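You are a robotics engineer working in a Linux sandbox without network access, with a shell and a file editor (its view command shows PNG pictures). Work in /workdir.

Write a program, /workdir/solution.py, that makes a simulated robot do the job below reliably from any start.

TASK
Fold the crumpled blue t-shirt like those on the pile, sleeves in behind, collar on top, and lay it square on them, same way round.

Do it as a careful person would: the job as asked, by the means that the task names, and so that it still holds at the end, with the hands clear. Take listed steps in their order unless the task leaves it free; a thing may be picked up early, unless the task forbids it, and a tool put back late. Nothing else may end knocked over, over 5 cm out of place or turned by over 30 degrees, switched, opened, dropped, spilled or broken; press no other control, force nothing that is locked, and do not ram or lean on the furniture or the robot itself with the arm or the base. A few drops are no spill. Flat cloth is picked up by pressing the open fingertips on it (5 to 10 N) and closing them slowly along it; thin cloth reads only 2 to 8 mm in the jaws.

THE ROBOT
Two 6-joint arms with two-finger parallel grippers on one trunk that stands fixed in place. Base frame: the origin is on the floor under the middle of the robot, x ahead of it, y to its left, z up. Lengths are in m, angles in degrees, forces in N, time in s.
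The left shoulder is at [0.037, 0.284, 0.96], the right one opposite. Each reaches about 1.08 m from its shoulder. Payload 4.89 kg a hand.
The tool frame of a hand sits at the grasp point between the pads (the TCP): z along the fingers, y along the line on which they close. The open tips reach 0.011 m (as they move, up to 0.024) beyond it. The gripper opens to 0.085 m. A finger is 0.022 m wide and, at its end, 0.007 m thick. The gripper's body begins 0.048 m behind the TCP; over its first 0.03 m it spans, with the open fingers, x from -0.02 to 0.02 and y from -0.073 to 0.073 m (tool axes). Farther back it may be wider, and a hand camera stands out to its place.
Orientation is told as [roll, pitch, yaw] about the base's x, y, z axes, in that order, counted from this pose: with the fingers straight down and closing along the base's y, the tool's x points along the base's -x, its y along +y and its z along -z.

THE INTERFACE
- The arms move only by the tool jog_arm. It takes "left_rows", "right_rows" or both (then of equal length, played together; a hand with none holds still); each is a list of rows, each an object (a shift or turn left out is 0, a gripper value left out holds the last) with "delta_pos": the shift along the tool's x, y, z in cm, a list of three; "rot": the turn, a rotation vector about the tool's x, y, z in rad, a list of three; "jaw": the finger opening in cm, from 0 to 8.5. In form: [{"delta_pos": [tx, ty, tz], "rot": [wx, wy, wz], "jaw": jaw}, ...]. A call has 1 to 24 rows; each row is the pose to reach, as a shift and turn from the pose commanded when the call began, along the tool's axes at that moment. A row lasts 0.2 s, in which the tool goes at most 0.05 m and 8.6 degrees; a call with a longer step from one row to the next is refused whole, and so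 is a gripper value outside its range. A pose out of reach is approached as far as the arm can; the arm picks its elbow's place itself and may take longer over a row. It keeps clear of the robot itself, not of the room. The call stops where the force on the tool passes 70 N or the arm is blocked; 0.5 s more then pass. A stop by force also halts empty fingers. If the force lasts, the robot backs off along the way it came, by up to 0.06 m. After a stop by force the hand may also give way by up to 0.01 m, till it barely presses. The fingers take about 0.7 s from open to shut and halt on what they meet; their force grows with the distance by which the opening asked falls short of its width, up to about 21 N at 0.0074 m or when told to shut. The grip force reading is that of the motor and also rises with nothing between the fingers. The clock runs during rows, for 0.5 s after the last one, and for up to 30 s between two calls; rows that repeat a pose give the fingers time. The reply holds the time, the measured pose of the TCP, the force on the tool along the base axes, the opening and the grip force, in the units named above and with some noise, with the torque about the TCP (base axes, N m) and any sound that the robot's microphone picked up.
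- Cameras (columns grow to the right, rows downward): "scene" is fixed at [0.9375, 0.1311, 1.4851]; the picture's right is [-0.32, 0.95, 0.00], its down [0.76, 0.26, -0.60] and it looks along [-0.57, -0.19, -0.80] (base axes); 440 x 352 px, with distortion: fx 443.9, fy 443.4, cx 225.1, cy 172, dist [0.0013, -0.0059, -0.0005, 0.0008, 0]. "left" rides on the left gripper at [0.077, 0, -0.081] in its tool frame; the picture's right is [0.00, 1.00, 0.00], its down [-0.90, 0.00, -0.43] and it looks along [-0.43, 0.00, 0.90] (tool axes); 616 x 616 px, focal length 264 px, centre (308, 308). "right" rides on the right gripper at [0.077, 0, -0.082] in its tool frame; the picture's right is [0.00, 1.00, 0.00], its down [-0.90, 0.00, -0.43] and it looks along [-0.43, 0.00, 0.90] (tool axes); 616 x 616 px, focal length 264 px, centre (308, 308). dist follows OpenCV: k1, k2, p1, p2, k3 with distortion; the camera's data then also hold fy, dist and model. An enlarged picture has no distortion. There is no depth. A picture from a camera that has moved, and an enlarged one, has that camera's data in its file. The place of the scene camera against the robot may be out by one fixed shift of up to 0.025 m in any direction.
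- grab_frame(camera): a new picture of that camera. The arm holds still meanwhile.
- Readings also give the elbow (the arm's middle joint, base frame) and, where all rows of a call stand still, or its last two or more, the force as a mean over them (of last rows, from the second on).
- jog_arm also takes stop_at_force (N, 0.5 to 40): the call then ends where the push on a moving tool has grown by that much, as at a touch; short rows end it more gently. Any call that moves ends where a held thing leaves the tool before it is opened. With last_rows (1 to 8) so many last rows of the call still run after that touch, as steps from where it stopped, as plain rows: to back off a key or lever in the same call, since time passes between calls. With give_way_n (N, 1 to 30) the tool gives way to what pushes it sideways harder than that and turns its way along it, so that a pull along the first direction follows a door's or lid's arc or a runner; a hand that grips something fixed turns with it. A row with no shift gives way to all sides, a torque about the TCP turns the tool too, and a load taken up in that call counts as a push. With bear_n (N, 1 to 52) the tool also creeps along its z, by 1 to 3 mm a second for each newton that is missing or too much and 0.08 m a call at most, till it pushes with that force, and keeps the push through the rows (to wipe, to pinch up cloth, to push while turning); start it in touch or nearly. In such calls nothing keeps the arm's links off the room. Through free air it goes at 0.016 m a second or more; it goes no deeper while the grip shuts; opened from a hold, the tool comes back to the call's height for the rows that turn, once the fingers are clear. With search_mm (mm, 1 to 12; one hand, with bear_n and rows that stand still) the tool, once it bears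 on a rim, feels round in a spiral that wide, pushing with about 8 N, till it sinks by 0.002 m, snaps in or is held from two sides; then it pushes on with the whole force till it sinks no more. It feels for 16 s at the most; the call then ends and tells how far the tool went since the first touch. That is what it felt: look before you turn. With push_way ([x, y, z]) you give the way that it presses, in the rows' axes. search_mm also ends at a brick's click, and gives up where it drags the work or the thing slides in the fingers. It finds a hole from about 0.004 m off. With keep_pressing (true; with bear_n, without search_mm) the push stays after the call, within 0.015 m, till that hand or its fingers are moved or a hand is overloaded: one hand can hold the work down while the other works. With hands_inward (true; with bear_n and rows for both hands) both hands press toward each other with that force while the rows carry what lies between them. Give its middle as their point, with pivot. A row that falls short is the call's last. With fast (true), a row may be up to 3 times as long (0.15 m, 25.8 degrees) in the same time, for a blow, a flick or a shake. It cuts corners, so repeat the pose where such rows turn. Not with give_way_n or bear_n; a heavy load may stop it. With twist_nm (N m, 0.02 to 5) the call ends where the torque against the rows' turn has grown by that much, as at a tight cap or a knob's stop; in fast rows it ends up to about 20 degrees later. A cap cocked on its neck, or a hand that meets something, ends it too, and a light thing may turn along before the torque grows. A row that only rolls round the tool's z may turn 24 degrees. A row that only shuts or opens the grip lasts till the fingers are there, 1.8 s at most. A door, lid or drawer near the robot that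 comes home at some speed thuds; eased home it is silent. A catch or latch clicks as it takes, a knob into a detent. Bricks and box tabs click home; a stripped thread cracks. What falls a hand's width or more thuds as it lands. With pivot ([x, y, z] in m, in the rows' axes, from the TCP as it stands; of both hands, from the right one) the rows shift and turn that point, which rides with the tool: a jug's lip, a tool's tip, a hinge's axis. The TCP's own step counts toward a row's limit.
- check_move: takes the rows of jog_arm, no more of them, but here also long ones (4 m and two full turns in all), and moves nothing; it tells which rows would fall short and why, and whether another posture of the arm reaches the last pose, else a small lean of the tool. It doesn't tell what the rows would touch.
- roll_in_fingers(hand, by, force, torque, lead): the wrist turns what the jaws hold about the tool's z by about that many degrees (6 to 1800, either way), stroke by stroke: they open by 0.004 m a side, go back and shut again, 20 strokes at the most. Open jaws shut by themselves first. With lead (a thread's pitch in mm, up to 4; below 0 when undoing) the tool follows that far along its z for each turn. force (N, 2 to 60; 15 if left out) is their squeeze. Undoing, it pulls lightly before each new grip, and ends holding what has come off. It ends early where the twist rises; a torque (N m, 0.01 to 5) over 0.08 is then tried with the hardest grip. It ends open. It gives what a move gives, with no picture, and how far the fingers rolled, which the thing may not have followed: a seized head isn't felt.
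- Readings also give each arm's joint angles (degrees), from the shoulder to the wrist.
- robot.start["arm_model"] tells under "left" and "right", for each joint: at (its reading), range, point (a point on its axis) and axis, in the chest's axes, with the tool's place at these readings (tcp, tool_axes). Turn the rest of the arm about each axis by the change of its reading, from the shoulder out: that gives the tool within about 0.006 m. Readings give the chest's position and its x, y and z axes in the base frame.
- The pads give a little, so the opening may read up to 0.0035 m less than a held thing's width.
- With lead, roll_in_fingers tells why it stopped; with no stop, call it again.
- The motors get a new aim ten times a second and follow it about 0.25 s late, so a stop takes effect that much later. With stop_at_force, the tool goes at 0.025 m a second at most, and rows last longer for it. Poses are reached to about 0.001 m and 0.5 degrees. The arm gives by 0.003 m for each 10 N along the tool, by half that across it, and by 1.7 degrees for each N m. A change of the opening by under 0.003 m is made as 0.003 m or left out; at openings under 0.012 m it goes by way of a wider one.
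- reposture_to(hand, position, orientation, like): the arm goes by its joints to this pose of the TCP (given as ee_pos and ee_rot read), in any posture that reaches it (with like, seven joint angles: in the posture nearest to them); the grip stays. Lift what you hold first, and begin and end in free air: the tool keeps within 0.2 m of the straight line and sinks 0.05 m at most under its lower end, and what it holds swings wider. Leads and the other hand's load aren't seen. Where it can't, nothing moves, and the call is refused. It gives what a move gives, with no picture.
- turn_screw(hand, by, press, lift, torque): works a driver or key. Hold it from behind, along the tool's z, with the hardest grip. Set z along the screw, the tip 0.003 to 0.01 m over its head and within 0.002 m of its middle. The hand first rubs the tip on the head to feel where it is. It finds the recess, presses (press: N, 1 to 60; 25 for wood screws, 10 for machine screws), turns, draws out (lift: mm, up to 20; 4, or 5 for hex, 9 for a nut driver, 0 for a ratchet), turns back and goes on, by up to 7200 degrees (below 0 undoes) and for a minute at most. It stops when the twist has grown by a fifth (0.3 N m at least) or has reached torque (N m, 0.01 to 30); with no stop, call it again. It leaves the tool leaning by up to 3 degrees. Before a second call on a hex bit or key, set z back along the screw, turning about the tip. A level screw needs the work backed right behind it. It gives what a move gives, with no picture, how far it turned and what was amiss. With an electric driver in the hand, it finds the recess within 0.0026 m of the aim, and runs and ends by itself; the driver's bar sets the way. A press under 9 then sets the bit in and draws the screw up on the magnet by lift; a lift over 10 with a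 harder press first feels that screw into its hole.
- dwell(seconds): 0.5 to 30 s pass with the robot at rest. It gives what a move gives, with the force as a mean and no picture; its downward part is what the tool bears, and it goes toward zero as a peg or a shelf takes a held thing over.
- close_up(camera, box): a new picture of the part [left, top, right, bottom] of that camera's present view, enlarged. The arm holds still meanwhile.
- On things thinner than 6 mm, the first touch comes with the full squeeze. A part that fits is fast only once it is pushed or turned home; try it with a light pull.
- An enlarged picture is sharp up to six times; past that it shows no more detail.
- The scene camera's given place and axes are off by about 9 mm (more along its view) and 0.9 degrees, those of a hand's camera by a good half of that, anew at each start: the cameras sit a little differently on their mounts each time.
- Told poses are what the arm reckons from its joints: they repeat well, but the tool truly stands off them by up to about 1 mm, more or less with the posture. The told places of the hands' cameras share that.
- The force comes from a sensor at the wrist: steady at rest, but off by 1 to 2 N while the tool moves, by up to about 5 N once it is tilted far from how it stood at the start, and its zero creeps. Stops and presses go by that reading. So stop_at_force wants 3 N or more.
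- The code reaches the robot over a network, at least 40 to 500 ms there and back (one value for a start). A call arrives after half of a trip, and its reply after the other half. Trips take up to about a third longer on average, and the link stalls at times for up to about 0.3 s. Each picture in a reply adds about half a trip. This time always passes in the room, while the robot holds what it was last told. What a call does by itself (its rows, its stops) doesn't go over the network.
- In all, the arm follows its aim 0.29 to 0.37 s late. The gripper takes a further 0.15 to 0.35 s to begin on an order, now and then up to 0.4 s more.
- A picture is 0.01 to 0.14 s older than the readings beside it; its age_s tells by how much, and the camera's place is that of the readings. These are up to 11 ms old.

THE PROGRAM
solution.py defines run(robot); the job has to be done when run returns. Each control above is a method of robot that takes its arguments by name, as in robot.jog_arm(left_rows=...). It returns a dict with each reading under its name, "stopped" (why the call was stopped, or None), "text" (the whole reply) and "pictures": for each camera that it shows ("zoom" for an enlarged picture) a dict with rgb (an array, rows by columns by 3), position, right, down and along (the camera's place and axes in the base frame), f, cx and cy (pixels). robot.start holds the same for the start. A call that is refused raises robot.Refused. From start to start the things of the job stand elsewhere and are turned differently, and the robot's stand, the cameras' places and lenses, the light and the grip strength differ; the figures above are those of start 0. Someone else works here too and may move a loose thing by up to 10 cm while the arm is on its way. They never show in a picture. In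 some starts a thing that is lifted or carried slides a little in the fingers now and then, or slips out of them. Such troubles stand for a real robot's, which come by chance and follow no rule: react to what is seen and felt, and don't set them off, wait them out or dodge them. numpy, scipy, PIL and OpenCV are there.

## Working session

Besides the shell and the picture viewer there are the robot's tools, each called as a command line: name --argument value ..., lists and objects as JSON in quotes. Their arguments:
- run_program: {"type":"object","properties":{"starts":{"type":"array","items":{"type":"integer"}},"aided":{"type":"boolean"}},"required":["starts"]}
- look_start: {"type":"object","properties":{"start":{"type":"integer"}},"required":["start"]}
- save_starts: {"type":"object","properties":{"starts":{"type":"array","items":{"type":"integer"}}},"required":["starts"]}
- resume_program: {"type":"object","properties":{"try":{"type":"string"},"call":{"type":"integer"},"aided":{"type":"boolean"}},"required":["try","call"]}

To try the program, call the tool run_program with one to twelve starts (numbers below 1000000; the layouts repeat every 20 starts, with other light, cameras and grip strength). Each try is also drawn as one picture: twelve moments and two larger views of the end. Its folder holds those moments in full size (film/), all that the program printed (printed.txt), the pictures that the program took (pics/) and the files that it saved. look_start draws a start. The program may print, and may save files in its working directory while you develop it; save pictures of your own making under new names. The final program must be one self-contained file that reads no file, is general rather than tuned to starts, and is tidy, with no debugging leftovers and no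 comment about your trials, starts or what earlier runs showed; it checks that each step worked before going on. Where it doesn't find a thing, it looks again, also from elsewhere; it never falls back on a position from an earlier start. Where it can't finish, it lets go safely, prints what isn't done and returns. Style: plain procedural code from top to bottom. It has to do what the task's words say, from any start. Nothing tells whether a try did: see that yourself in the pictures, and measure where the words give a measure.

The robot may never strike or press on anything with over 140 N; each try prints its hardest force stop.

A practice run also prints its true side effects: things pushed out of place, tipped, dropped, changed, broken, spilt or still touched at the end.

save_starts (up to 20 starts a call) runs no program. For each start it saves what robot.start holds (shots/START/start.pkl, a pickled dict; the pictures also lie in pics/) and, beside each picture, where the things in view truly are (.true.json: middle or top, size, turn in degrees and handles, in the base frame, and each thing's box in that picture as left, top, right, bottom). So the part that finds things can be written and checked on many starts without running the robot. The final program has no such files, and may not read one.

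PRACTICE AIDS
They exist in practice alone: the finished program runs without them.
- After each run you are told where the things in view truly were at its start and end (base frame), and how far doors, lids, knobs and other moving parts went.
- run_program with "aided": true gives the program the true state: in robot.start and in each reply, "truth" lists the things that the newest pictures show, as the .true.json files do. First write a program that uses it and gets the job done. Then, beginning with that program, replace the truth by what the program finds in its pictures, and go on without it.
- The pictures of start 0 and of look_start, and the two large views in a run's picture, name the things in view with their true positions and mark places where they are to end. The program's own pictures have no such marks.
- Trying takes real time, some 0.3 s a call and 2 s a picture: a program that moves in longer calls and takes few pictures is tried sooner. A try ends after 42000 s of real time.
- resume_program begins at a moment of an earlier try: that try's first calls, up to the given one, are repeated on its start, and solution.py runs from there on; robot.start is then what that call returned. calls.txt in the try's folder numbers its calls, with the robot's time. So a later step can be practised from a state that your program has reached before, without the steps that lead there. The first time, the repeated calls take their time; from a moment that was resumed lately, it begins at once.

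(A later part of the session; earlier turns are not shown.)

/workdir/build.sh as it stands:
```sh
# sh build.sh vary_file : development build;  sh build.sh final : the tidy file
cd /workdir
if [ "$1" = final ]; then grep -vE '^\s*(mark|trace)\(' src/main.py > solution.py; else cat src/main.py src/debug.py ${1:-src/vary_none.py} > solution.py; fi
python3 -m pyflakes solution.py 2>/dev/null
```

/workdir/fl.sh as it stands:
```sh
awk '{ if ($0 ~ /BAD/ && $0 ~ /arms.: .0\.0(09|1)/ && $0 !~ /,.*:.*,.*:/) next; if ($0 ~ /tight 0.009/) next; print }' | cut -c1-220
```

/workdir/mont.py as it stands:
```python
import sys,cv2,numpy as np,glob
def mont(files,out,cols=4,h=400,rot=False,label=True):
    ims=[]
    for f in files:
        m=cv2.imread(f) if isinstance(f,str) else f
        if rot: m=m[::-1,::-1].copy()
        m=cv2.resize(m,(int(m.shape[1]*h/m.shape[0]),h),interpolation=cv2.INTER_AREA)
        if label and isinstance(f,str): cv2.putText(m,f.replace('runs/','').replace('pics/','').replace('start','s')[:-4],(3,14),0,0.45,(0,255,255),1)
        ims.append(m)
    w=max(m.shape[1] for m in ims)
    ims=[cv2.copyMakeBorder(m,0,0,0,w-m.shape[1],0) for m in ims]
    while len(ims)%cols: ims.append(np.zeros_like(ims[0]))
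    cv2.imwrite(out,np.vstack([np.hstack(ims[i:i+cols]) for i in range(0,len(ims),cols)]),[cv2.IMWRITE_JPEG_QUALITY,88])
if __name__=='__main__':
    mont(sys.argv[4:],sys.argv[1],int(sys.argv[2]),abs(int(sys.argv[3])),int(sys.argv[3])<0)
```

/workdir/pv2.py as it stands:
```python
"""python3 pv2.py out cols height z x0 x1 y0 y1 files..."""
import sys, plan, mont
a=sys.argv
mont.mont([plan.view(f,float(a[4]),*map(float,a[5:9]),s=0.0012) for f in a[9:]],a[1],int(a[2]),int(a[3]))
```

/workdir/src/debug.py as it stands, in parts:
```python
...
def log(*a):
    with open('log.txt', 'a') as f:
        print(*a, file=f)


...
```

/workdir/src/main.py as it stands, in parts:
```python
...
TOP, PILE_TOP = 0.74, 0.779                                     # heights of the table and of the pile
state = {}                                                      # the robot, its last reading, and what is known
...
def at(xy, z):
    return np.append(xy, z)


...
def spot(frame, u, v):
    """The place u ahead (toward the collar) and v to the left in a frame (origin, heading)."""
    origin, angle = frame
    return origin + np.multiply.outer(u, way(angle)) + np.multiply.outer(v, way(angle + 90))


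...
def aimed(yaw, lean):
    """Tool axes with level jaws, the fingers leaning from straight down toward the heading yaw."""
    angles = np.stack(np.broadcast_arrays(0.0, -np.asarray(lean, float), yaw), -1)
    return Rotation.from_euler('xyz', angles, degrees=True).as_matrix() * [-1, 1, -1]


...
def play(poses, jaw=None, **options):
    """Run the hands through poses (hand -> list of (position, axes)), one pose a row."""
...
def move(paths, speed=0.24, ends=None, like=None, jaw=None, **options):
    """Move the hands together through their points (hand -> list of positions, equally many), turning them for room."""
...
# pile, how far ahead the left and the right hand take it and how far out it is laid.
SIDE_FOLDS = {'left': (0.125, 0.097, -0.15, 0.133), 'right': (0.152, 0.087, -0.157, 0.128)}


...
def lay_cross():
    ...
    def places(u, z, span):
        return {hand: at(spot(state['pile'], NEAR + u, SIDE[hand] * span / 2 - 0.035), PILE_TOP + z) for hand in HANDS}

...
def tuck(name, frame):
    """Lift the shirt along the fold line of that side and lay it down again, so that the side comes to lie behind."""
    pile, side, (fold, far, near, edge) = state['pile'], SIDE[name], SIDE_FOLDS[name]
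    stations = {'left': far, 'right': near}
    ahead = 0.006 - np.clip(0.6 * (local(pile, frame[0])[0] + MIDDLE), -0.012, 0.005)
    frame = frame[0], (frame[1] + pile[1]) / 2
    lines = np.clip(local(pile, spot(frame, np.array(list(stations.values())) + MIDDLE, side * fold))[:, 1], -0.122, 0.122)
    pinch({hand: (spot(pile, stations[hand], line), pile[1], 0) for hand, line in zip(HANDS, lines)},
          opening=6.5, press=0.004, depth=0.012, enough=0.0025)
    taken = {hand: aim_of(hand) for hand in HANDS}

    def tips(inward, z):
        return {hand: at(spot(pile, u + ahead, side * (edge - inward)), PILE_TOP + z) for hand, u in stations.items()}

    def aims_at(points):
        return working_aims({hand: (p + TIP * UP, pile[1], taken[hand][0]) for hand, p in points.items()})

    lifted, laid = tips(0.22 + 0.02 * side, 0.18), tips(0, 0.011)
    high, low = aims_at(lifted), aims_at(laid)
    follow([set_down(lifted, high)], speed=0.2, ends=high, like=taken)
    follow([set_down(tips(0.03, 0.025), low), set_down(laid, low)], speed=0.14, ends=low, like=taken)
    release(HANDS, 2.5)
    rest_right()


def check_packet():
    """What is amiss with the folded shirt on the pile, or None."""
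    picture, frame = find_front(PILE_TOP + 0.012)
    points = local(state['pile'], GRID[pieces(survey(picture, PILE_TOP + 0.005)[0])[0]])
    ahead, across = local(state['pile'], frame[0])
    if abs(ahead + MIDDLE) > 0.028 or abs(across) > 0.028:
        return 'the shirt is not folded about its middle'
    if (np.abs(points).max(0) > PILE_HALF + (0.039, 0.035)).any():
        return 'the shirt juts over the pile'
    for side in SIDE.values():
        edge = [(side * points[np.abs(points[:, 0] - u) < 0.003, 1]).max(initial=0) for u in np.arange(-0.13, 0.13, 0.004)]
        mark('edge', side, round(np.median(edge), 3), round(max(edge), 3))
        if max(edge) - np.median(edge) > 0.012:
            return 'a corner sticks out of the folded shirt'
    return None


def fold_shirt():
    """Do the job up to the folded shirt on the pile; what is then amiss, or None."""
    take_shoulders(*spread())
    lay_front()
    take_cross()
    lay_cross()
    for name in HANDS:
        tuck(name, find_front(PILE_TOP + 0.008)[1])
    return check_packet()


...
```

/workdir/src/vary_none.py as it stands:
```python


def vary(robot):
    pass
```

resume_program --try "020_start43" --call 107 --aided true

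```text
start 43: the program ran to its end; ended at 314 s after 17 calls; force stops 0; side effects: clean tees was pushed out of place; picture: runs/023_start43/film.png
truly, at the start (base frame, m): blue work t-shirt middle [0.759, -0.069, 0.779], its own corners (two of the hem, then the upper outer ends) [[0.64, -0.013, 0.742], [0.715, -0.046, 0.742], [0.74, -0.135, 0.741], [0.692, 0.059, 0.741]], the middle of its top edge [0.879, -0.091, 0.742], 14% lying open; folded work t-shirt middle [0.694, 0.571, 0.769], turned -88.0 degrees; folded work t-shirt middle [0.686, 0.57, 0.749], turned -90.0 degrees
truly, at the end (base frame, m): blue work t-shirt middle [0.575, 0.322, 0.792], its own corners (two of the hem, then the upper outer ends) [[0.714, 0.406, 0.781], [0.598, 0.263, 0.781], [0.622, 0.284, 0.785], [0.629, 0.348, 0.801]], the middle of its top edge [0.765, 0.301, 0.781], 30% lying open; folded work t-shirt middle [0.61, 0.326, 0.769], turned -88.0 degrees; folded work t-shirt middle [0.609, 0.326, 0.749], turned -89.0 degrees
pile (array([0.60424858, 0.32401182]), 3.1132353508719204) [array([ 0., -0.]), array([0., 0.])] [0.0036, 0.0048]
[(0.07, 0), (0.02, 0), (-0.03, 0), (-0.08, 0)] ([[151, -141], [132, 142], [-172, 128], [-181, -133]], 0.826)
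[(-0.15, 0), (-0.15, -0.09), (-0.15, 0.09)] ([[151, -141], [132, 142], [-172, 131], [-182, -134]], 0.824)
[(-0.1, 0.09), (-0.04, 0.09), (0.02, 0.09), (0.08, 0.09)] ([[151, -141], [132, 142], [-172, 131], [-182, -134]], 0.824)
[(0.08, -0.09), (0.02, -0.09), (-0.04, -0.09), (-0.1, -0.09)] ([[151, -141], [132, 142], [-171, 130], [-182, -134]], 0.824)
pat ([[151, -141], [132, 142], [-171, 130], [-182, -134]], 0.824)
```

```bash
cd /workdir; python3 mont.py v/a.jpg 2 560 runs/023_start43/pat_{top,scene,left,right}.jpg
```

```text
(no output)
```

View /workdir/v/a.jpg

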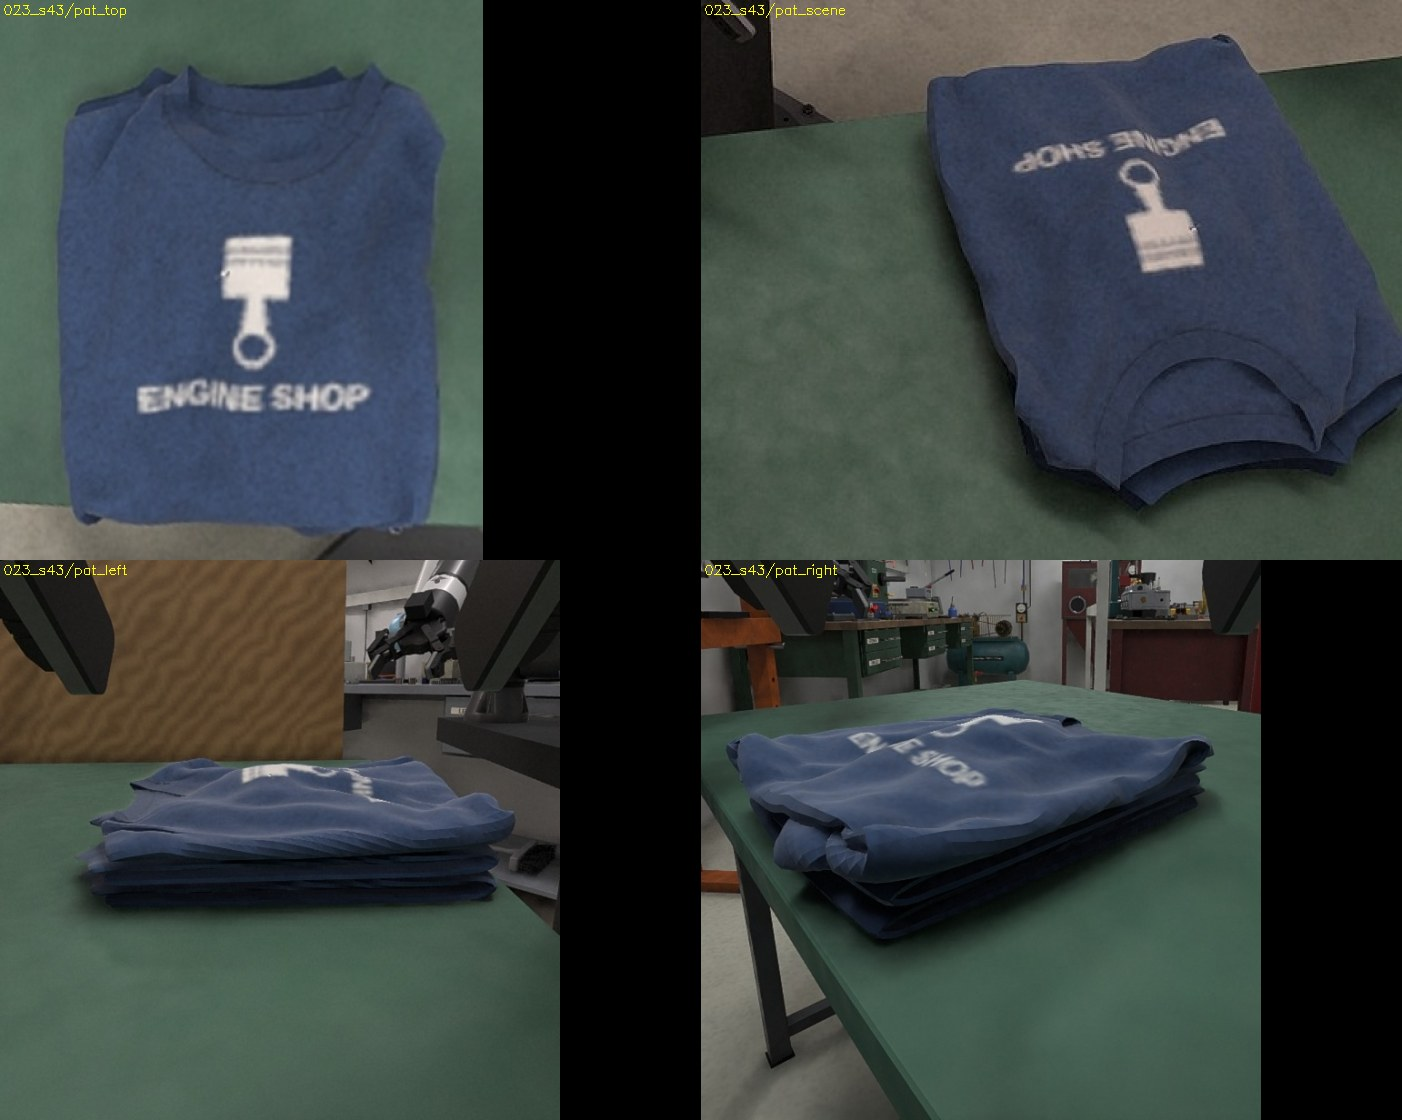

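```bash
cd /workdir && cat > t33.py <<'E'
import re,glob,sys,numpy as np
def way(d): return np.array([np.cos(np.radians(d)),np.sin(np.radians(d))])
rows=[]
for f in sorted(glob.glob(sys.argv[1]+'/log.txt')):
    out=[];pins=[]
    for l in open(f):
        if l.startswith('== pile') and '(' in l:
            v=[float(x) for x in re.findall(r'-?[\d.]+',l)][:3]; o,a=np.array(v[:2]),v[2]
        t=re.match(r'\s+T (\[\[.*\]\]) n(\[.*\]) open',l)
        if t: N=np.array(eval(t[2]))[:2]
        if l.startswith('== pinch') and len(out)>=2:
            p=np.array(re.search(r'\[(.*?)\]',l)[1].split(),float); x=round(1000*(p-o)@way(a+90))
            if (len(out),l[9]) not in [q[0] for q in pins]: pins.append(((len(out),l[9]),x))
        if l.startswith('== front'):
            u,v,ang,w,h=[float(x) for x in re.findall(r'-?[\d.]+',l)]
            out.append((round(1000*v),ang,round(1000*(N-o)@way(a)),round(1000*(N-o)@way(a+90)),round(1000*w)))
    if len(out)>=4:
        print(f[5:-8].ljust(12),' | '.join('v%4d a%5.1f n(%3d,%4d) w%d'%x for x in out[1:4]),[p[1] for p in pins])
        rows.append(np.array(out[1:4]).ravel())
print(np.mean(rows,0).round(1)); print(np.std(rows,0).round(1))
E
python3 t33.py 'runs/01[79]_*'
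```

```text
017_start0   v -27 a  1.1 n(163, -60) w181 | v  36 a -3.9 n(153,  -4) w174 | v   6 a -5.4 n(152, -28) w182 [100, 98, -122, -113]
017_start1   v -45 a -1.8 n(162, -62) w180 | v  27 a -1.3 n(161,  15) w174 | v   5 a -1.8 n(161,  -9) w184 [77, 81, -122, -122]
017_start11  v -30 a -0.5 n(154, -62) w184 | v  36 a -1.0 n(152,   5) w184 | v -11 a -5.0 n(155, -24) w175 [95, 96, -117, -115]
017_start2   v -28 a  1.4 n(163, -48) w183 | v  28 a  1.4 n(162,  10) w177 | v   0 a -1.1 n(160, -10) w182 [100, 97, -122, -122]
017_start3   v -13 a  0.7 n(162, -46) w182 | v  35 a  0.2 n(157,  -5) w180 | v  -6 a -2.8 n(150, -41) w181 [114, 112, -117, -118]
017_start4   v -25 a -0.5 n(160, -38) w184 | v  33 a  1.0 n(168,  18) w185 | v -12 a -1.0 n(165, -18) w176 [99, 100, -118, -120]
017_start5   v -30 a  0.5 n(179, -51) w184 | v  38 a  0.5 n(174,  14) w181 | v  -3 a  0.5 n(177, -22) w182 [95, 95, -113, -115]
017_start6   v -33 a -0.6 n(165, -50) w184 | v  40 a  0.4 n(164,  13) w181 | v  -3 a -2.1 n(168, -25) w184 [91, 93, -111, -112]
017_start7   v -27 a  0.1 n(183, -44) w177 | v  29 a  1.6 n(184,  12) w175 | v  -6 a -0.9 n(180, -17) w173 [97, 97, -121, -122]
019_start24  v -13 a  2.0 n(188, -47) w181 | v  29 a  2.0 n(176,  -9) w181 | v -17 a -0.5 n(163, -40) w170 [115, 111, -119, -121]
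019_start25  v -22 a -0.9 n(184, -51) w178 | v  28 a -0.9 n(174,   0) w174 | v  -8 a -1.9 n(169, -28) w172 [101, 103, -121, -122]
019_start26  v -27 a  0.4 n(167, -42) w182 | v  35 a  0.4 n(173,  21) w178 | v  -1 a -0.1 n(174, -12) w179 [100, 98, -116, -117]
019_start27  v -27 a  2.2 n(200, -22) w178 | v  34 a  1.2 n(185,  19) w176 | v  10 a -0.8 n(181,  -4) w179 [101, 97, -117, -119]
019_start28  v -31 a  1.6 n(161, -36) w179 | v  28 a -0.4 n(160,  20) w178 | v -10 a -2.4 n(161,  -7) w173 [96, 93, -122, -122]
019_start29  v -24 a  0.4 n(148, -33) w184 | v  41 a  0.9 n(152,  22) w180 | v  -8 a  0.4 n(155, -12) w176 [101, 100, -110, -112]
019_start30  v -17 a -1.7 n(177, -39) w180 | v  40 a  1.8 n(181,  14) w182 | v -11 a  0.3 n(178, -28) w177 [106, 109, -109, -114]
019_start31  v -34 a -1.7 n(157, -36) w184 | v  34 a -1.7 n(159,  24) w180 | v   1 a -1.7 n(159,  -1) w182 [88, 92, -120, -116]
[-2.660e+01  2.000e-01  1.690e+02 -4.510e+01  1.815e+02  3.360e+01
  1.000e-01  1.668e+02  1.110e+01  1.788e+02 -4.400e+00 -1.500e+00
  1.652e+02 -1.920e+01  1.781e+02]
[ 7.6  1.2 13.4 10.4  2.4  4.6  1.5 10.7  9.9  3.3  7.   1.6  9.7 11.4
  4.3]
```

```bash
cd /workdir && python3 - <<'E'
s=open('src/main.py').read()
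def rep(a,b):
    global s
    assert s.count(a)==1,a
    s=s.replace(a,b)
rep("SIDE_FOLDS = {'left': (0.125, 0.097, -0.15, 0.133), 'right': (0.152, 0.087, -0.157, 0.128)}\n",
    "SIDE_FOLDS = {'left': (0.119, 0.097, -0.15, 0.135), 'right': (0.157, 0.087, -0.157, 0.128)}\n"
    "SLANT = -1.3                                                    # of the side folds (degrees), to centre the collar\n")
rep("frame = frame[0], (frame[1] + pile[1]) / 2\n","frame = frame[0], (frame[1] + pile[1]) / 2 + SLANT\n")
rep("SIDE[hand] * span / 2 - 0.035)","SIDE[hand] * span / 2 - 0.029)")
rep('''def check_packet():
''','''def pat_flat():
    """Pat the folded shirt along its middle and its cross fold, where the layers behind leave it humped."""
    pats = [(0.07, 0), (0.02, 0), (-0.03, 0), (-0.08, 0), (-0.15, -0.09), (-0.15, 0), (-0.15, 0.09)]
    path = [at(spot(state['pile'], *pat), PILE_TOP + z) for pat in pats for z in (0.08, 0.08, 0.034, 0.034, 0.08)]
    move({'left': path[:1]}, ends={'left': (0, 0)}, jaw=5)
    try:
        play({'left': [(p, aimed(0, 0)) for p in path[2:]]}, fast=True)
    except Failed as failure:
        print(f'The patting was cut short: {failure}.')


def check_packet():
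''')
rep("""    return check_packet()
""","""    pat_flat()
    return check_packet()
""")
open('src/main.py','w').write(s)
E
sh build.sh; python3 -W ignore t1.py 0 0 1 2 3 4 5 6 7 8 13:lay_front:2:right 14:lay_cross:2:left 15:tuck:2:right | sh fl.sh; sh build.sh final; python3 -W ignore t1.py 1 25 | tail -28; grep -nE 'mark|trace|truth|open\(' solution.py
```

```text
1 t=2 3 r[ 0.32 -0.23  1.06](0,0) BAD {'right panel': (0.003, 0)}
The shirt lies folded on the pile.
case 0 None think 12 t 276
The shirt lies folded on the pile.
case 1 None think 11 t 287
The shirt lies folded on the pile.
case 2 None think 12 t 281
The shirt lies folded on the pile.
case 3 None think 11 t 276
The shirt lies folded on the pile.
case 4 None think 10 t 284
The shirt lies folded on the pile.
case 5 None think 12 t 281
The shirt lies folded on the pile.
case 6 None think 11 t 277
The shirt lies folded on the pile.
case 7 None think 10 t 286
1 t=2 3 r[ 0.67 -0.38  1.11](0,0) BAD {'right panel': (-0.001, 0)}
The shirt lies folded on the pile.
case 8 None think 12 t 282
Attempt 1 fell short: the cloth slipped out of the fingers.
The shirt lies folded on the pile.
case 13 ['lay_front', '2', 'right'] think 16 t 446
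== FAILED the cloth slipped out of the fingers
Attempt 1 fell short: the cloth slipped out of the fingers.
The shirt lies folded on the pile.
case 14 ['lay_cross', '2', 'left'] think 19 t 483
== FAILED the cloth slipped out of the fingers
Attempt 1 fell short: the cloth slipped out of the fingers.
The shirt lies folded on the pile.
case 15 ['tuck', '2', 'right'] think 22 t 516
== FAILED the cloth slipped out of the fingers
85 t=211 2 l[0.71 0.48 0.89](0,10) r[0.45 0.46 0.88](20,30) 
86 t=214 9 r[ 0.29 -0.16  1.08](20,0) 
87 t=216 8 l[0.59 0.24 1.26](-90,0) 
89 t=220 11 l[0.7  0.22 0.83](0,0) r[0.46 0.21 0.83](0,0) 
90 t=225 18 l[0.7  0.22 0.75](0,0) 
91 t=230 18 r[0.46 0.21 0.75](0,0) 
92 t=232 6 l[0.7  0.22 0.75](0,0) r[0.46 0.21 0.75](0,0) 
93 t=235 1 l[0.7  0.22 0.75](0,0) r[0.46 0.21 0.75](0,0) 
94 t=237 1 l[0.7  0.22 0.76](0,0) r[0.46 0.21 0.76](0,0) 
95 t=240 12 l[0.7  0.42 0.98](-10,20) r[0.45 0.4  0.98](30,30) 
96 t=244 13 l[0.71 0.21 0.81](0,0) r[0.47 0.21 0.81](0,0) 
97 t=246 1 l[0.71 0.21 0.81](0,0) r[0.47 0.21 0.81](0,0) 
98 t=247 2 l[0.71 0.21 0.89](0,0) r[0.47 0.21 0.89](0,0) 
99 t=249 6 r[ 0.29 -0.16  1.08](20,0) 
100 t=251 3 l[0.68 0.34 0.86](0,0) 
101 t=255 17 l[0.53 0.34 0.81](0,0) 
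102 t=259 16 l[0.46 0.42 0.86](0,0) 
103 t=262 7 l[0.59 0.24 1.26](-90,0) 
105 t=264 1 l[0.61 0.26 1.25](-90,0) 
107 t=268 10 l[0.39 0.32 0.83](2,10) 
108 t=272 18 l[0.52 0.31 0.83](6,10) 
109 t=275 8 l[0.73 0.27 1.25](-90,0) 
111 t=277 6 l[0.77 0.17 0.83](-84,-20) 
112 t=281 14 l[0.75 0.34 0.76](-80,-20) 
113 t=284 13 l[0.75 0.43 0.83](-76,-20) 
114 t=286 6 l[0.69 0.53 1.25](-90,0) 
The shirt lies folded on the pile.
case 25 None think 11 t 287
```

run_program --starts '[48,49,50,51,52,53,54,55,56,57,58,59]' --aided false

```text
start 48: the program ran to its end; ended at 349 s after 132 calls; force stops 0; side effects: none; picture: runs/024_start48/film.png
truly, at the start (base frame, m): blue work t-shirt middle [0.759, -0.07, 0.779], its own corners (two of the hem, then the upper outer ends) [[0.64, -0.013, 0.742], [0.715, -0.046, 0.742], [0.74, -0.136, 0.741], [0.692, 0.059, 0.741]], the middle of its top edge [0.879, -0.091, 0.742], 14% lying open; folded work t-shirt middle [0.694, 0.512, 0.769], turned -91.0 degrees; folded work t-shirt middle [0.687, 0.509, 0.749], turned -94.0 degrees
truly, at the end (base frame, m): blue work t-shirt middle [0.677, 0.494, 0.79], its own corners (two of the hem, then the upper outer ends) [[0.82, 0.552, 0.781], [0.808, 0.463, 0.781], [0.731, 0.501, 0.784], [0.709, 0.483, 0.78]], the middle of its top edge [0.858, 0.513, 0.781], 30% lying open
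truly, parts that move: crane pump handle turns from 0 (shut) to 40 (open) degrees: -0 at the start, -0 to -0 on the way, -0 at the end
The shirt lies folded on the pile.

start 49: the program ran to its end; ended at 338 s after 124 calls; force stops 0; side effects: none; picture: runs/024_start49/film.png
truly, at the start (base frame, m): blue work t-shirt middle [0.759, -0.069, 0.779], its own corners (two of the hem, then the upper outer ends) [[0.64, -0.013, 0.742], [0.715, -0.046, 0.742], [0.74, -0.135, 0.741], [0.692, 0.059, 0.741]], the middle of its top edge [0.879, -0.091, 0.742], 14% lying open; folded work t-shirt middle [0.689, 0.56, 0.769], turned -86.0 degrees; folded work t-shirt middle [0.682, 0.558, 0.749], turned -89.0 degrees
truly, at the end (base frame, m): blue work t-shirt middle [0.678, 0.572, 0.794], its own corners (two of the hem, then the upper outer ends) [[0.825, 0.71, 0.782], [0.778, 0.55, 0.792], [0.731, 0.568, 0.792], [0.742, 0.68, 0.793]], the middle of its top edge [0.86, 0.54, 0.784], 29% lying open
truly, parts that move: crane pump handle turns from 0 (shut) to 40 (open) degrees: -0 at the start, -0 to -0 on the way, -0 at the end
The shirt lies folded on the pile.

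start 50: the program ran to its end; ended at 347 s after 127 calls; force stops 0; side effects: none; picture: runs/024_start50/film.png
truly, at the start (base frame, m): blue work t-shirt middle [0.759, -0.069, 0.779], its own corners (two of the hem, then the upper outer ends) [[0.64, -0.013, 0.742], [0.715, -0.046, 0.742], [0.74, -0.135, 0.741], [0.692, 0.059, 0.741]], the middle of its top edge [0.879, -0.091, 0.742], 14% lying open
truly, at the end (base frame, m): blue work t-shirt middle [0.658, 0.534, 0.791], its own corners (two of the hem, then the upper outer ends) [[0.765, 0.588, 0.788], [0.746, 0.512, 0.784], [0.705, 0.512, 0.786], [0.731, 0.53, 0.783]], the middle of its top edge [0.86, 0.522, 0.781], 32% lying open
truly, parts that move: crane pump handle turns from 0 (shut) to 40 (open) degrees: -0 at the start, -0 to -0 on the way, -0 at the end
The shirt lies folded on the pile.

start 51: the program ran to its end; ended at 389 s after 139 calls; force stops 1, the hardest at 82 N; side effects: none; picture: runs/024_start51/film.png
truly, at the start (base frame, m): blue work t-shirt middle [0.759, -0.07, 0.779], its own corners (two of the hem, then the upper outer ends) [[0.64, -0.013, 0.742], [0.715, -0.046, 0.742], [0.74, -0.136, 0.741], [0.692, 0.059, 0.741]], the middle of its top edge [0.879, -0.091, 0.742], 14% lying open
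truly, at the end (base frame, m): blue work t-shirt middle [0.68, 0.556, 0.791], its own corners (two of the hem, then the upper outer ends) [[0.807, 0.611, 0.781], [0.806, 0.549, 0.781], [0.729, 0.568, 0.782], [0.711, 0.546, 0.783]], the middle of its top edge [0.861, 0.579, 0.781], 29% lying open
truly, parts that move: crane pump handle turns from 0 (shut) to 40 (open) degrees: -0 at the start, -0 to -0 on the way, -0 at the end
The shirt lies folded on the pile.

start 52: the program ran to its end; ended at 315 s after 123 calls; force stops 0; side effects: none; picture: runs/024_start52/film.png
truly, at the start (base frame, m): blue work t-shirt middle [0.759, -0.069, 0.779], its own corners (two of the hem, then the upper outer ends) [[0.64, -0.013, 0.742], [0.715, -0.046, 0.742], [0.74, -0.135, 0.741], [0.692, 0.059, 0.741]], the middle of its top edge [0.879, -0.091, 0.742], 14% lying open
truly, at the end (base frame, m): blue work t-shirt middle [0.67, 0.527, 0.791], its own corners (two of the hem, then the upper outer ends) [[0.802, 0.592, 0.781], [0.788, 0.499, 0.783], [0.714, 0.517, 0.78], [0.734, 0.557, 0.79]], the middle of its top edge [0.854, 0.531, 0.781], 30% lying open
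truly, parts that move: crane pump handle turns from 0 (shut) to 40 (open) degrees: -0 at the start, -0 to -0 on the way, -0 at the end
The shirt lies folded on the pile.

start 53: the program ran to its end; ended at 450 s after 171 calls; force stops 0; side effects: none; picture: runs/024_start53/film.png
truly, at the start (base frame, m): blue work t-shirt middle [0.759, -0.07, 0.779], its own corners (two of the hem, then the upper outer ends) [[0.64, -0.013, 0.742], [0.715, -0.046, 0.742], [0.74, -0.136, 0.741], [0.692, 0.059, 0.741]], the middle of its top edge [0.879, -0.091, 0.742], 14% lying open
truly, at the end (base frame, m): blue work t-shirt middle [0.69, 0.577, 0.792], its own corners (two of the hem, then the upper outer ends) [[0.819, 0.629, 0.781], [0.809, 0.545, 0.781], [0.751, 0.525, 0.791], [0.746, 0.558, 0.783]], the middle of its top edge [0.875, 0.615, 0.781], 30% lying open
The shirt lies folded on the pile.

start 54: the program ran to its end; ended at 490 s after 179 calls; force stops 0; side effects: none; picture: runs/024_start54/film.png
truly, at the start (base frame, m): blue work t-shirt middle [0.759, -0.07, 0.779], its own corners (two of the hem, then the upper outer ends) [[0.64, -0.013, 0.742], [0.715, -0.046, 0.742], [0.74, -0.136, 0.741], [0.692, 0.059, 0.741]], the middle of its top edge [0.879, -0.091, 0.742], 14% lying open; folded work t-shirt middle [0.697, 0.518, 0.769], turned -87.0 degrees; folded work t-shirt middle [0.69, 0.516, 0.749], turned -90.0 degrees
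truly, at the end (base frame, m): blue work t-shirt middle [0.668, 0.502, 0.792], its own corners (two of the hem, then the upper outer ends) [[0.805, 0.607, 0.785], [0.697, 0.485, 0.78], [0.733, 0.47, 0.78], [0.716, 0.53, 0.799]], the middle of its top edge [0.859, 0.501, 0.781], 30% lying open
truly, parts that move: crane pump handle turns from 0 (shut) to 40 (open) degrees: -0 at the start, -0 to -0 on the way, -0 at the end
The shirt lies folded on the pile.

start 55: the program ran to its end; ended at 349 s after 133 calls; force stops 0; side effects: none; picture: runs/024_start55/film.png
truly, at the start (base frame, m): blue work t-shirt middle [0.759, -0.069, 0.779], its own corners (two of the hem, then the upper outer ends) [[0.64, -0.013, 0.742], [0.715, -0.046, 0.742], [0.74, -0.135, 0.741], [0.692, 0.059, 0.741]], the middle of its top edge [0.879, -0.091, 0.742], 14% lying open; folded work t-shirt middle [0.686, 0.552, 0.769], turned -83.0 degrees; folded work t-shirt middle [0.679, 0.552, 0.749], turned -86.0 degrees
truly, at the end (base frame, m): blue work t-shirt middle [0.665, 0.546, 0.792], its own corners (two of the hem, then the upper outer ends) [[0.802, 0.601, 0.781], [0.695, 0.473, 0.781], [0.697, 0.476, 0.792], [0.731, 0.547, 0.789]], the middle of its top edge [0.85, 0.565, 0.781], 30% lying open
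truly, parts that move: crane pump handle turns from 0 (shut) to 40 (open) degrees: -0 at the start, -0 to -0 on the way, -0 at the end
The shirt lies folded on the pile.

start 56: the program ran to its end; ended at 344 s after 143 calls; force stops 0; side effects: none; picture: runs/024_start56/film.png
truly, at the start (base frame, m): blue work t-shirt middle [0.759, -0.069, 0.779], its own corners (two of the hem, then the upper outer ends) [[0.64, -0.013, 0.742], [0.715, -0.046, 0.742], [0.74, -0.135, 0.741], [0.692, 0.059, 0.741]], the middle of its top edge [0.879, -0.091, 0.742], 14% lying open
truly, at the end (base frame, m): blue work t-shirt middle [0.673, 0.542, 0.791], its own corners (two of the hem, then the upper outer ends) [[0.812, 0.6, 0.781], [0.793, 0.53, 0.781], [0.731, 0.526, 0.794], [0.719, 0.498, 0.78]], the middle of its top edge [0.857, 0.541, 0.781], 30% lying open
truly, parts that move: crane pump handle turns from 0 (shut) to 40 (open) degrees: -0 at the start, -0 to -0 on the way, -0 at the end
The shirt lies folded on the pile.

start 57: the program ran to its end; ended at 311 s after 125 calls; force stops 0; side effects: none; picture: runs/024_start57/film.png
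truly, at the start (base frame, m): blue work t-shirt middle [0.759, -0.07, 0.779], its own corners (two of the hem, then the upper outer ends) [[0.64, -0.013, 0.742], [0.715, -0.046, 0.742], [0.74, -0.136, 0.741], [0.692, 0.059, 0.741]], the middle of its top edge [0.879, -0.091, 0.742], 14% lying open
truly, at the end (base frame, m): blue work t-shirt middle [0.678, 0.555, 0.79], its own corners (two of the hem, then the upper outer ends) [[0.818, 0.621, 0.781], [0.797, 0.54, 0.781], [0.732, 0.565, 0.793], [0.72, 0.539, 0.78]], the middle of its top edge [0.856, 0.568, 0.781], 30% lying open
truly, parts that move: crane pump handle turns from 0 (shut) to 40 (open) degrees: -0 at the start, -0 to -0 on the way, -0 at the end
The shirt lies folded on the pile.

start 58: the program ran to its end; ended at 518 s after 190 calls; force stops 0; side effects: none; picture: runs/024_start58/film.png
truly, at the start (base frame, m): blue work t-shirt middle [0.759, -0.07, 0.779], its own corners (two of the hem, then the upper outer ends) [[0.64, -0.013, 0.742], [0.715, -0.046, 0.742], [0.74, -0.136, 0.741], [0.692, 0.059, 0.741]], the middle of its top edge [0.879, -0.091, 0.742], 14% lying open
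truly, at the end (base frame, m): blue work t-shirt middle [0.669, 0.538, 0.79], its own corners (two of the hem, then the upper outer ends) [[0.799, 0.566, 0.781], [0.801, 0.485, 0.781], [0.721, 0.498, 0.783], [0.74, 0.51, 0.784]], the middle of its top edge [0.858, 0.552, 0.781], 31% lying open
truly, parts that move: crane pump handle turns from 0 (shut) to 40 (open) degrees: -0 at the start, -0 to -0 on the way, -0 at the end
The shirt lies folded on the pile.

start 59: the program ran to its end; ended at 318 s after 121 calls; force stops 0; side effects: none; picture: runs/024_start59/film.png
truly, at the start (base frame, m): blue work t-shirt middle [0.759, -0.069, 0.779], its own corners (two of the hem, then the upper outer ends) [[0.64, -0.013, 0.742], [0.715, -0.046, 0.742], [0.74, -0.135, 0.741], [0.692, 0.059, 0.741]], the middle of its top edge [0.879, -0.091, 0.742], 14% lying open; folded work t-shirt middle [0.692, 0.552, 0.769], turned -89.0 degrees
truly, at the end (base frame, m): blue work t-shirt middle [0.677, 0.536, 0.79], its own corners (two of the hem, then the upper outer ends) [[0.805, 0.579, 0.79], [0.783, 0.49, 0.787], [0.737, 0.525, 0.788], [0.733, 0.525, 0.781]], the middle of its top edge [0.871, 0.555, 0.781], 31% lying open
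truly, parts that move: crane pump handle turns from 0 (shut) to 40 (open) degrees: -0 at the start, -0 to -0 on the way, -0 at the end
The shirt lies folded on the pile.
```

```bash
cd /workdir; for d in runs/024_start*; do mkdir -p keep/${d#runs/}; cp -r $d/pics keep/${d#runs/}/; done; F=""; for d in runs/024_start*; do F="$F $(ls $d/pics/*left.png | tail -1)"; done; python3 pv2.py v/a.jpg 4 480 0.79 0.46 0.92 0.33 0.81 $F; cp v/a.jpg v/end024.jpg
```

```text
(no output)
```

View /workdir/v/a.jpg

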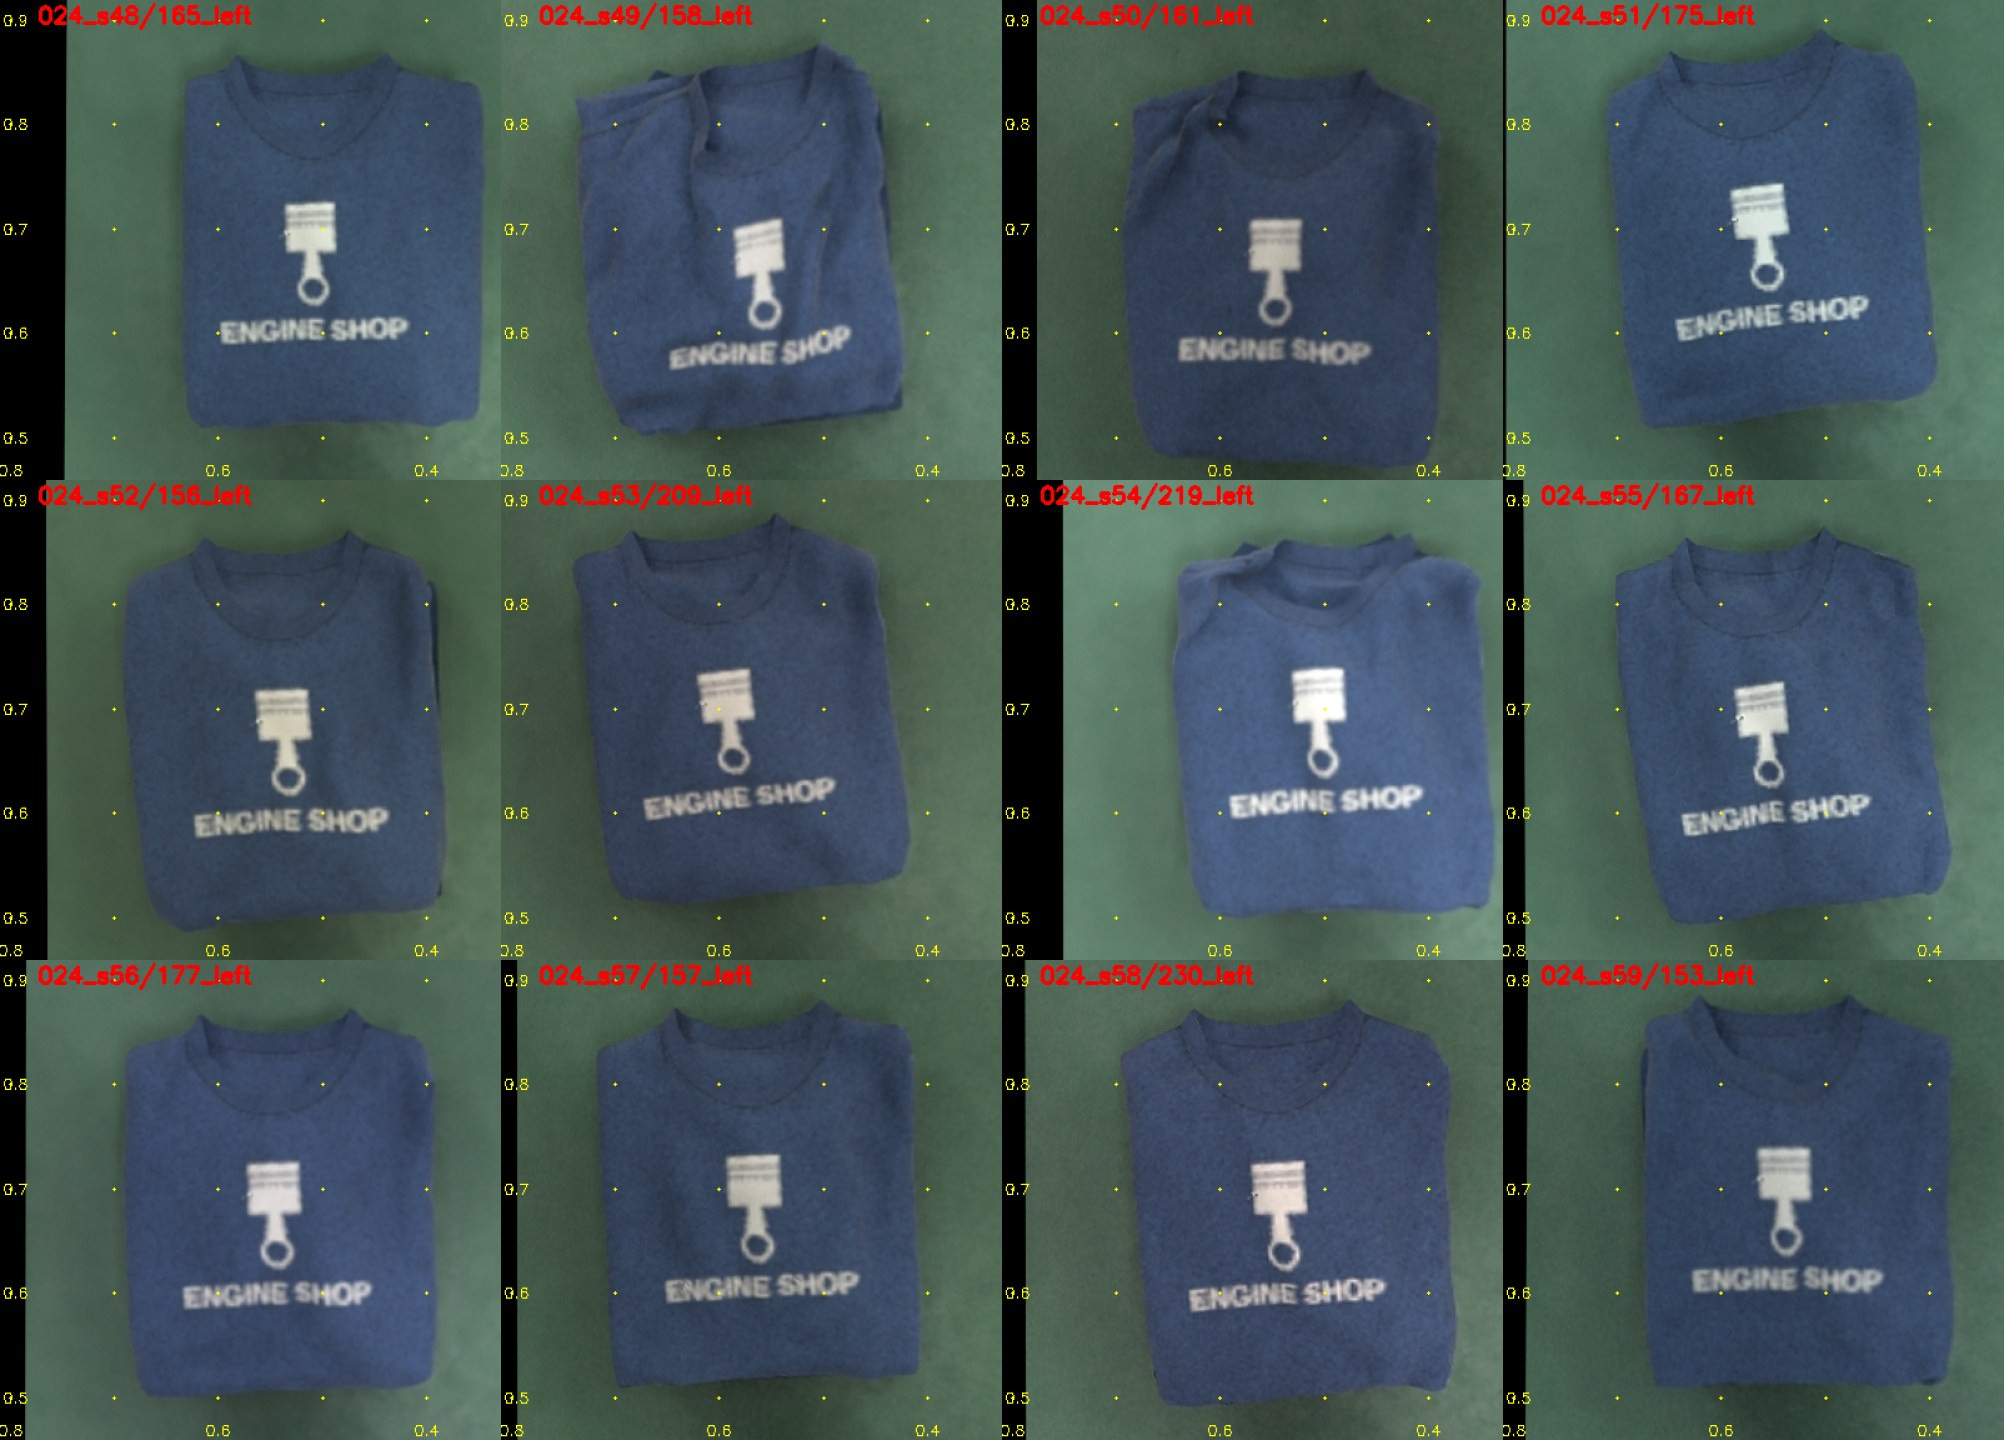

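```bash
cd /workdir && wc -l solution.py src/main.py && ls keep/024_start49/pics | head -80 && cat runs/024_start49/printed.txt 2>/dev/null | head
```

```text
  908 solution.py
  924 src/main.py
 1832 total
000_left.json
000_left.png
000_right.json
000_right.png
000_scene.json
000_scene.png
006_left.json
006_left.png
009_left.json
009_left.png
020_right.json
020_right.png
038_left.json
038_left.png
049_left.json
049_left.png
056_left.json
056_left.png
061_left.json
061_left.png
063_left.json
063_left.png
082_left.json
082_left.png
105_left.json
105_left.png
123_left.json
123_left.png
147_left.json
147_left.png
149_left.json
149_left.png
154_left.json
154_left.png
158_left.json
158_left.png
The shirt lies folded on the pile.
```

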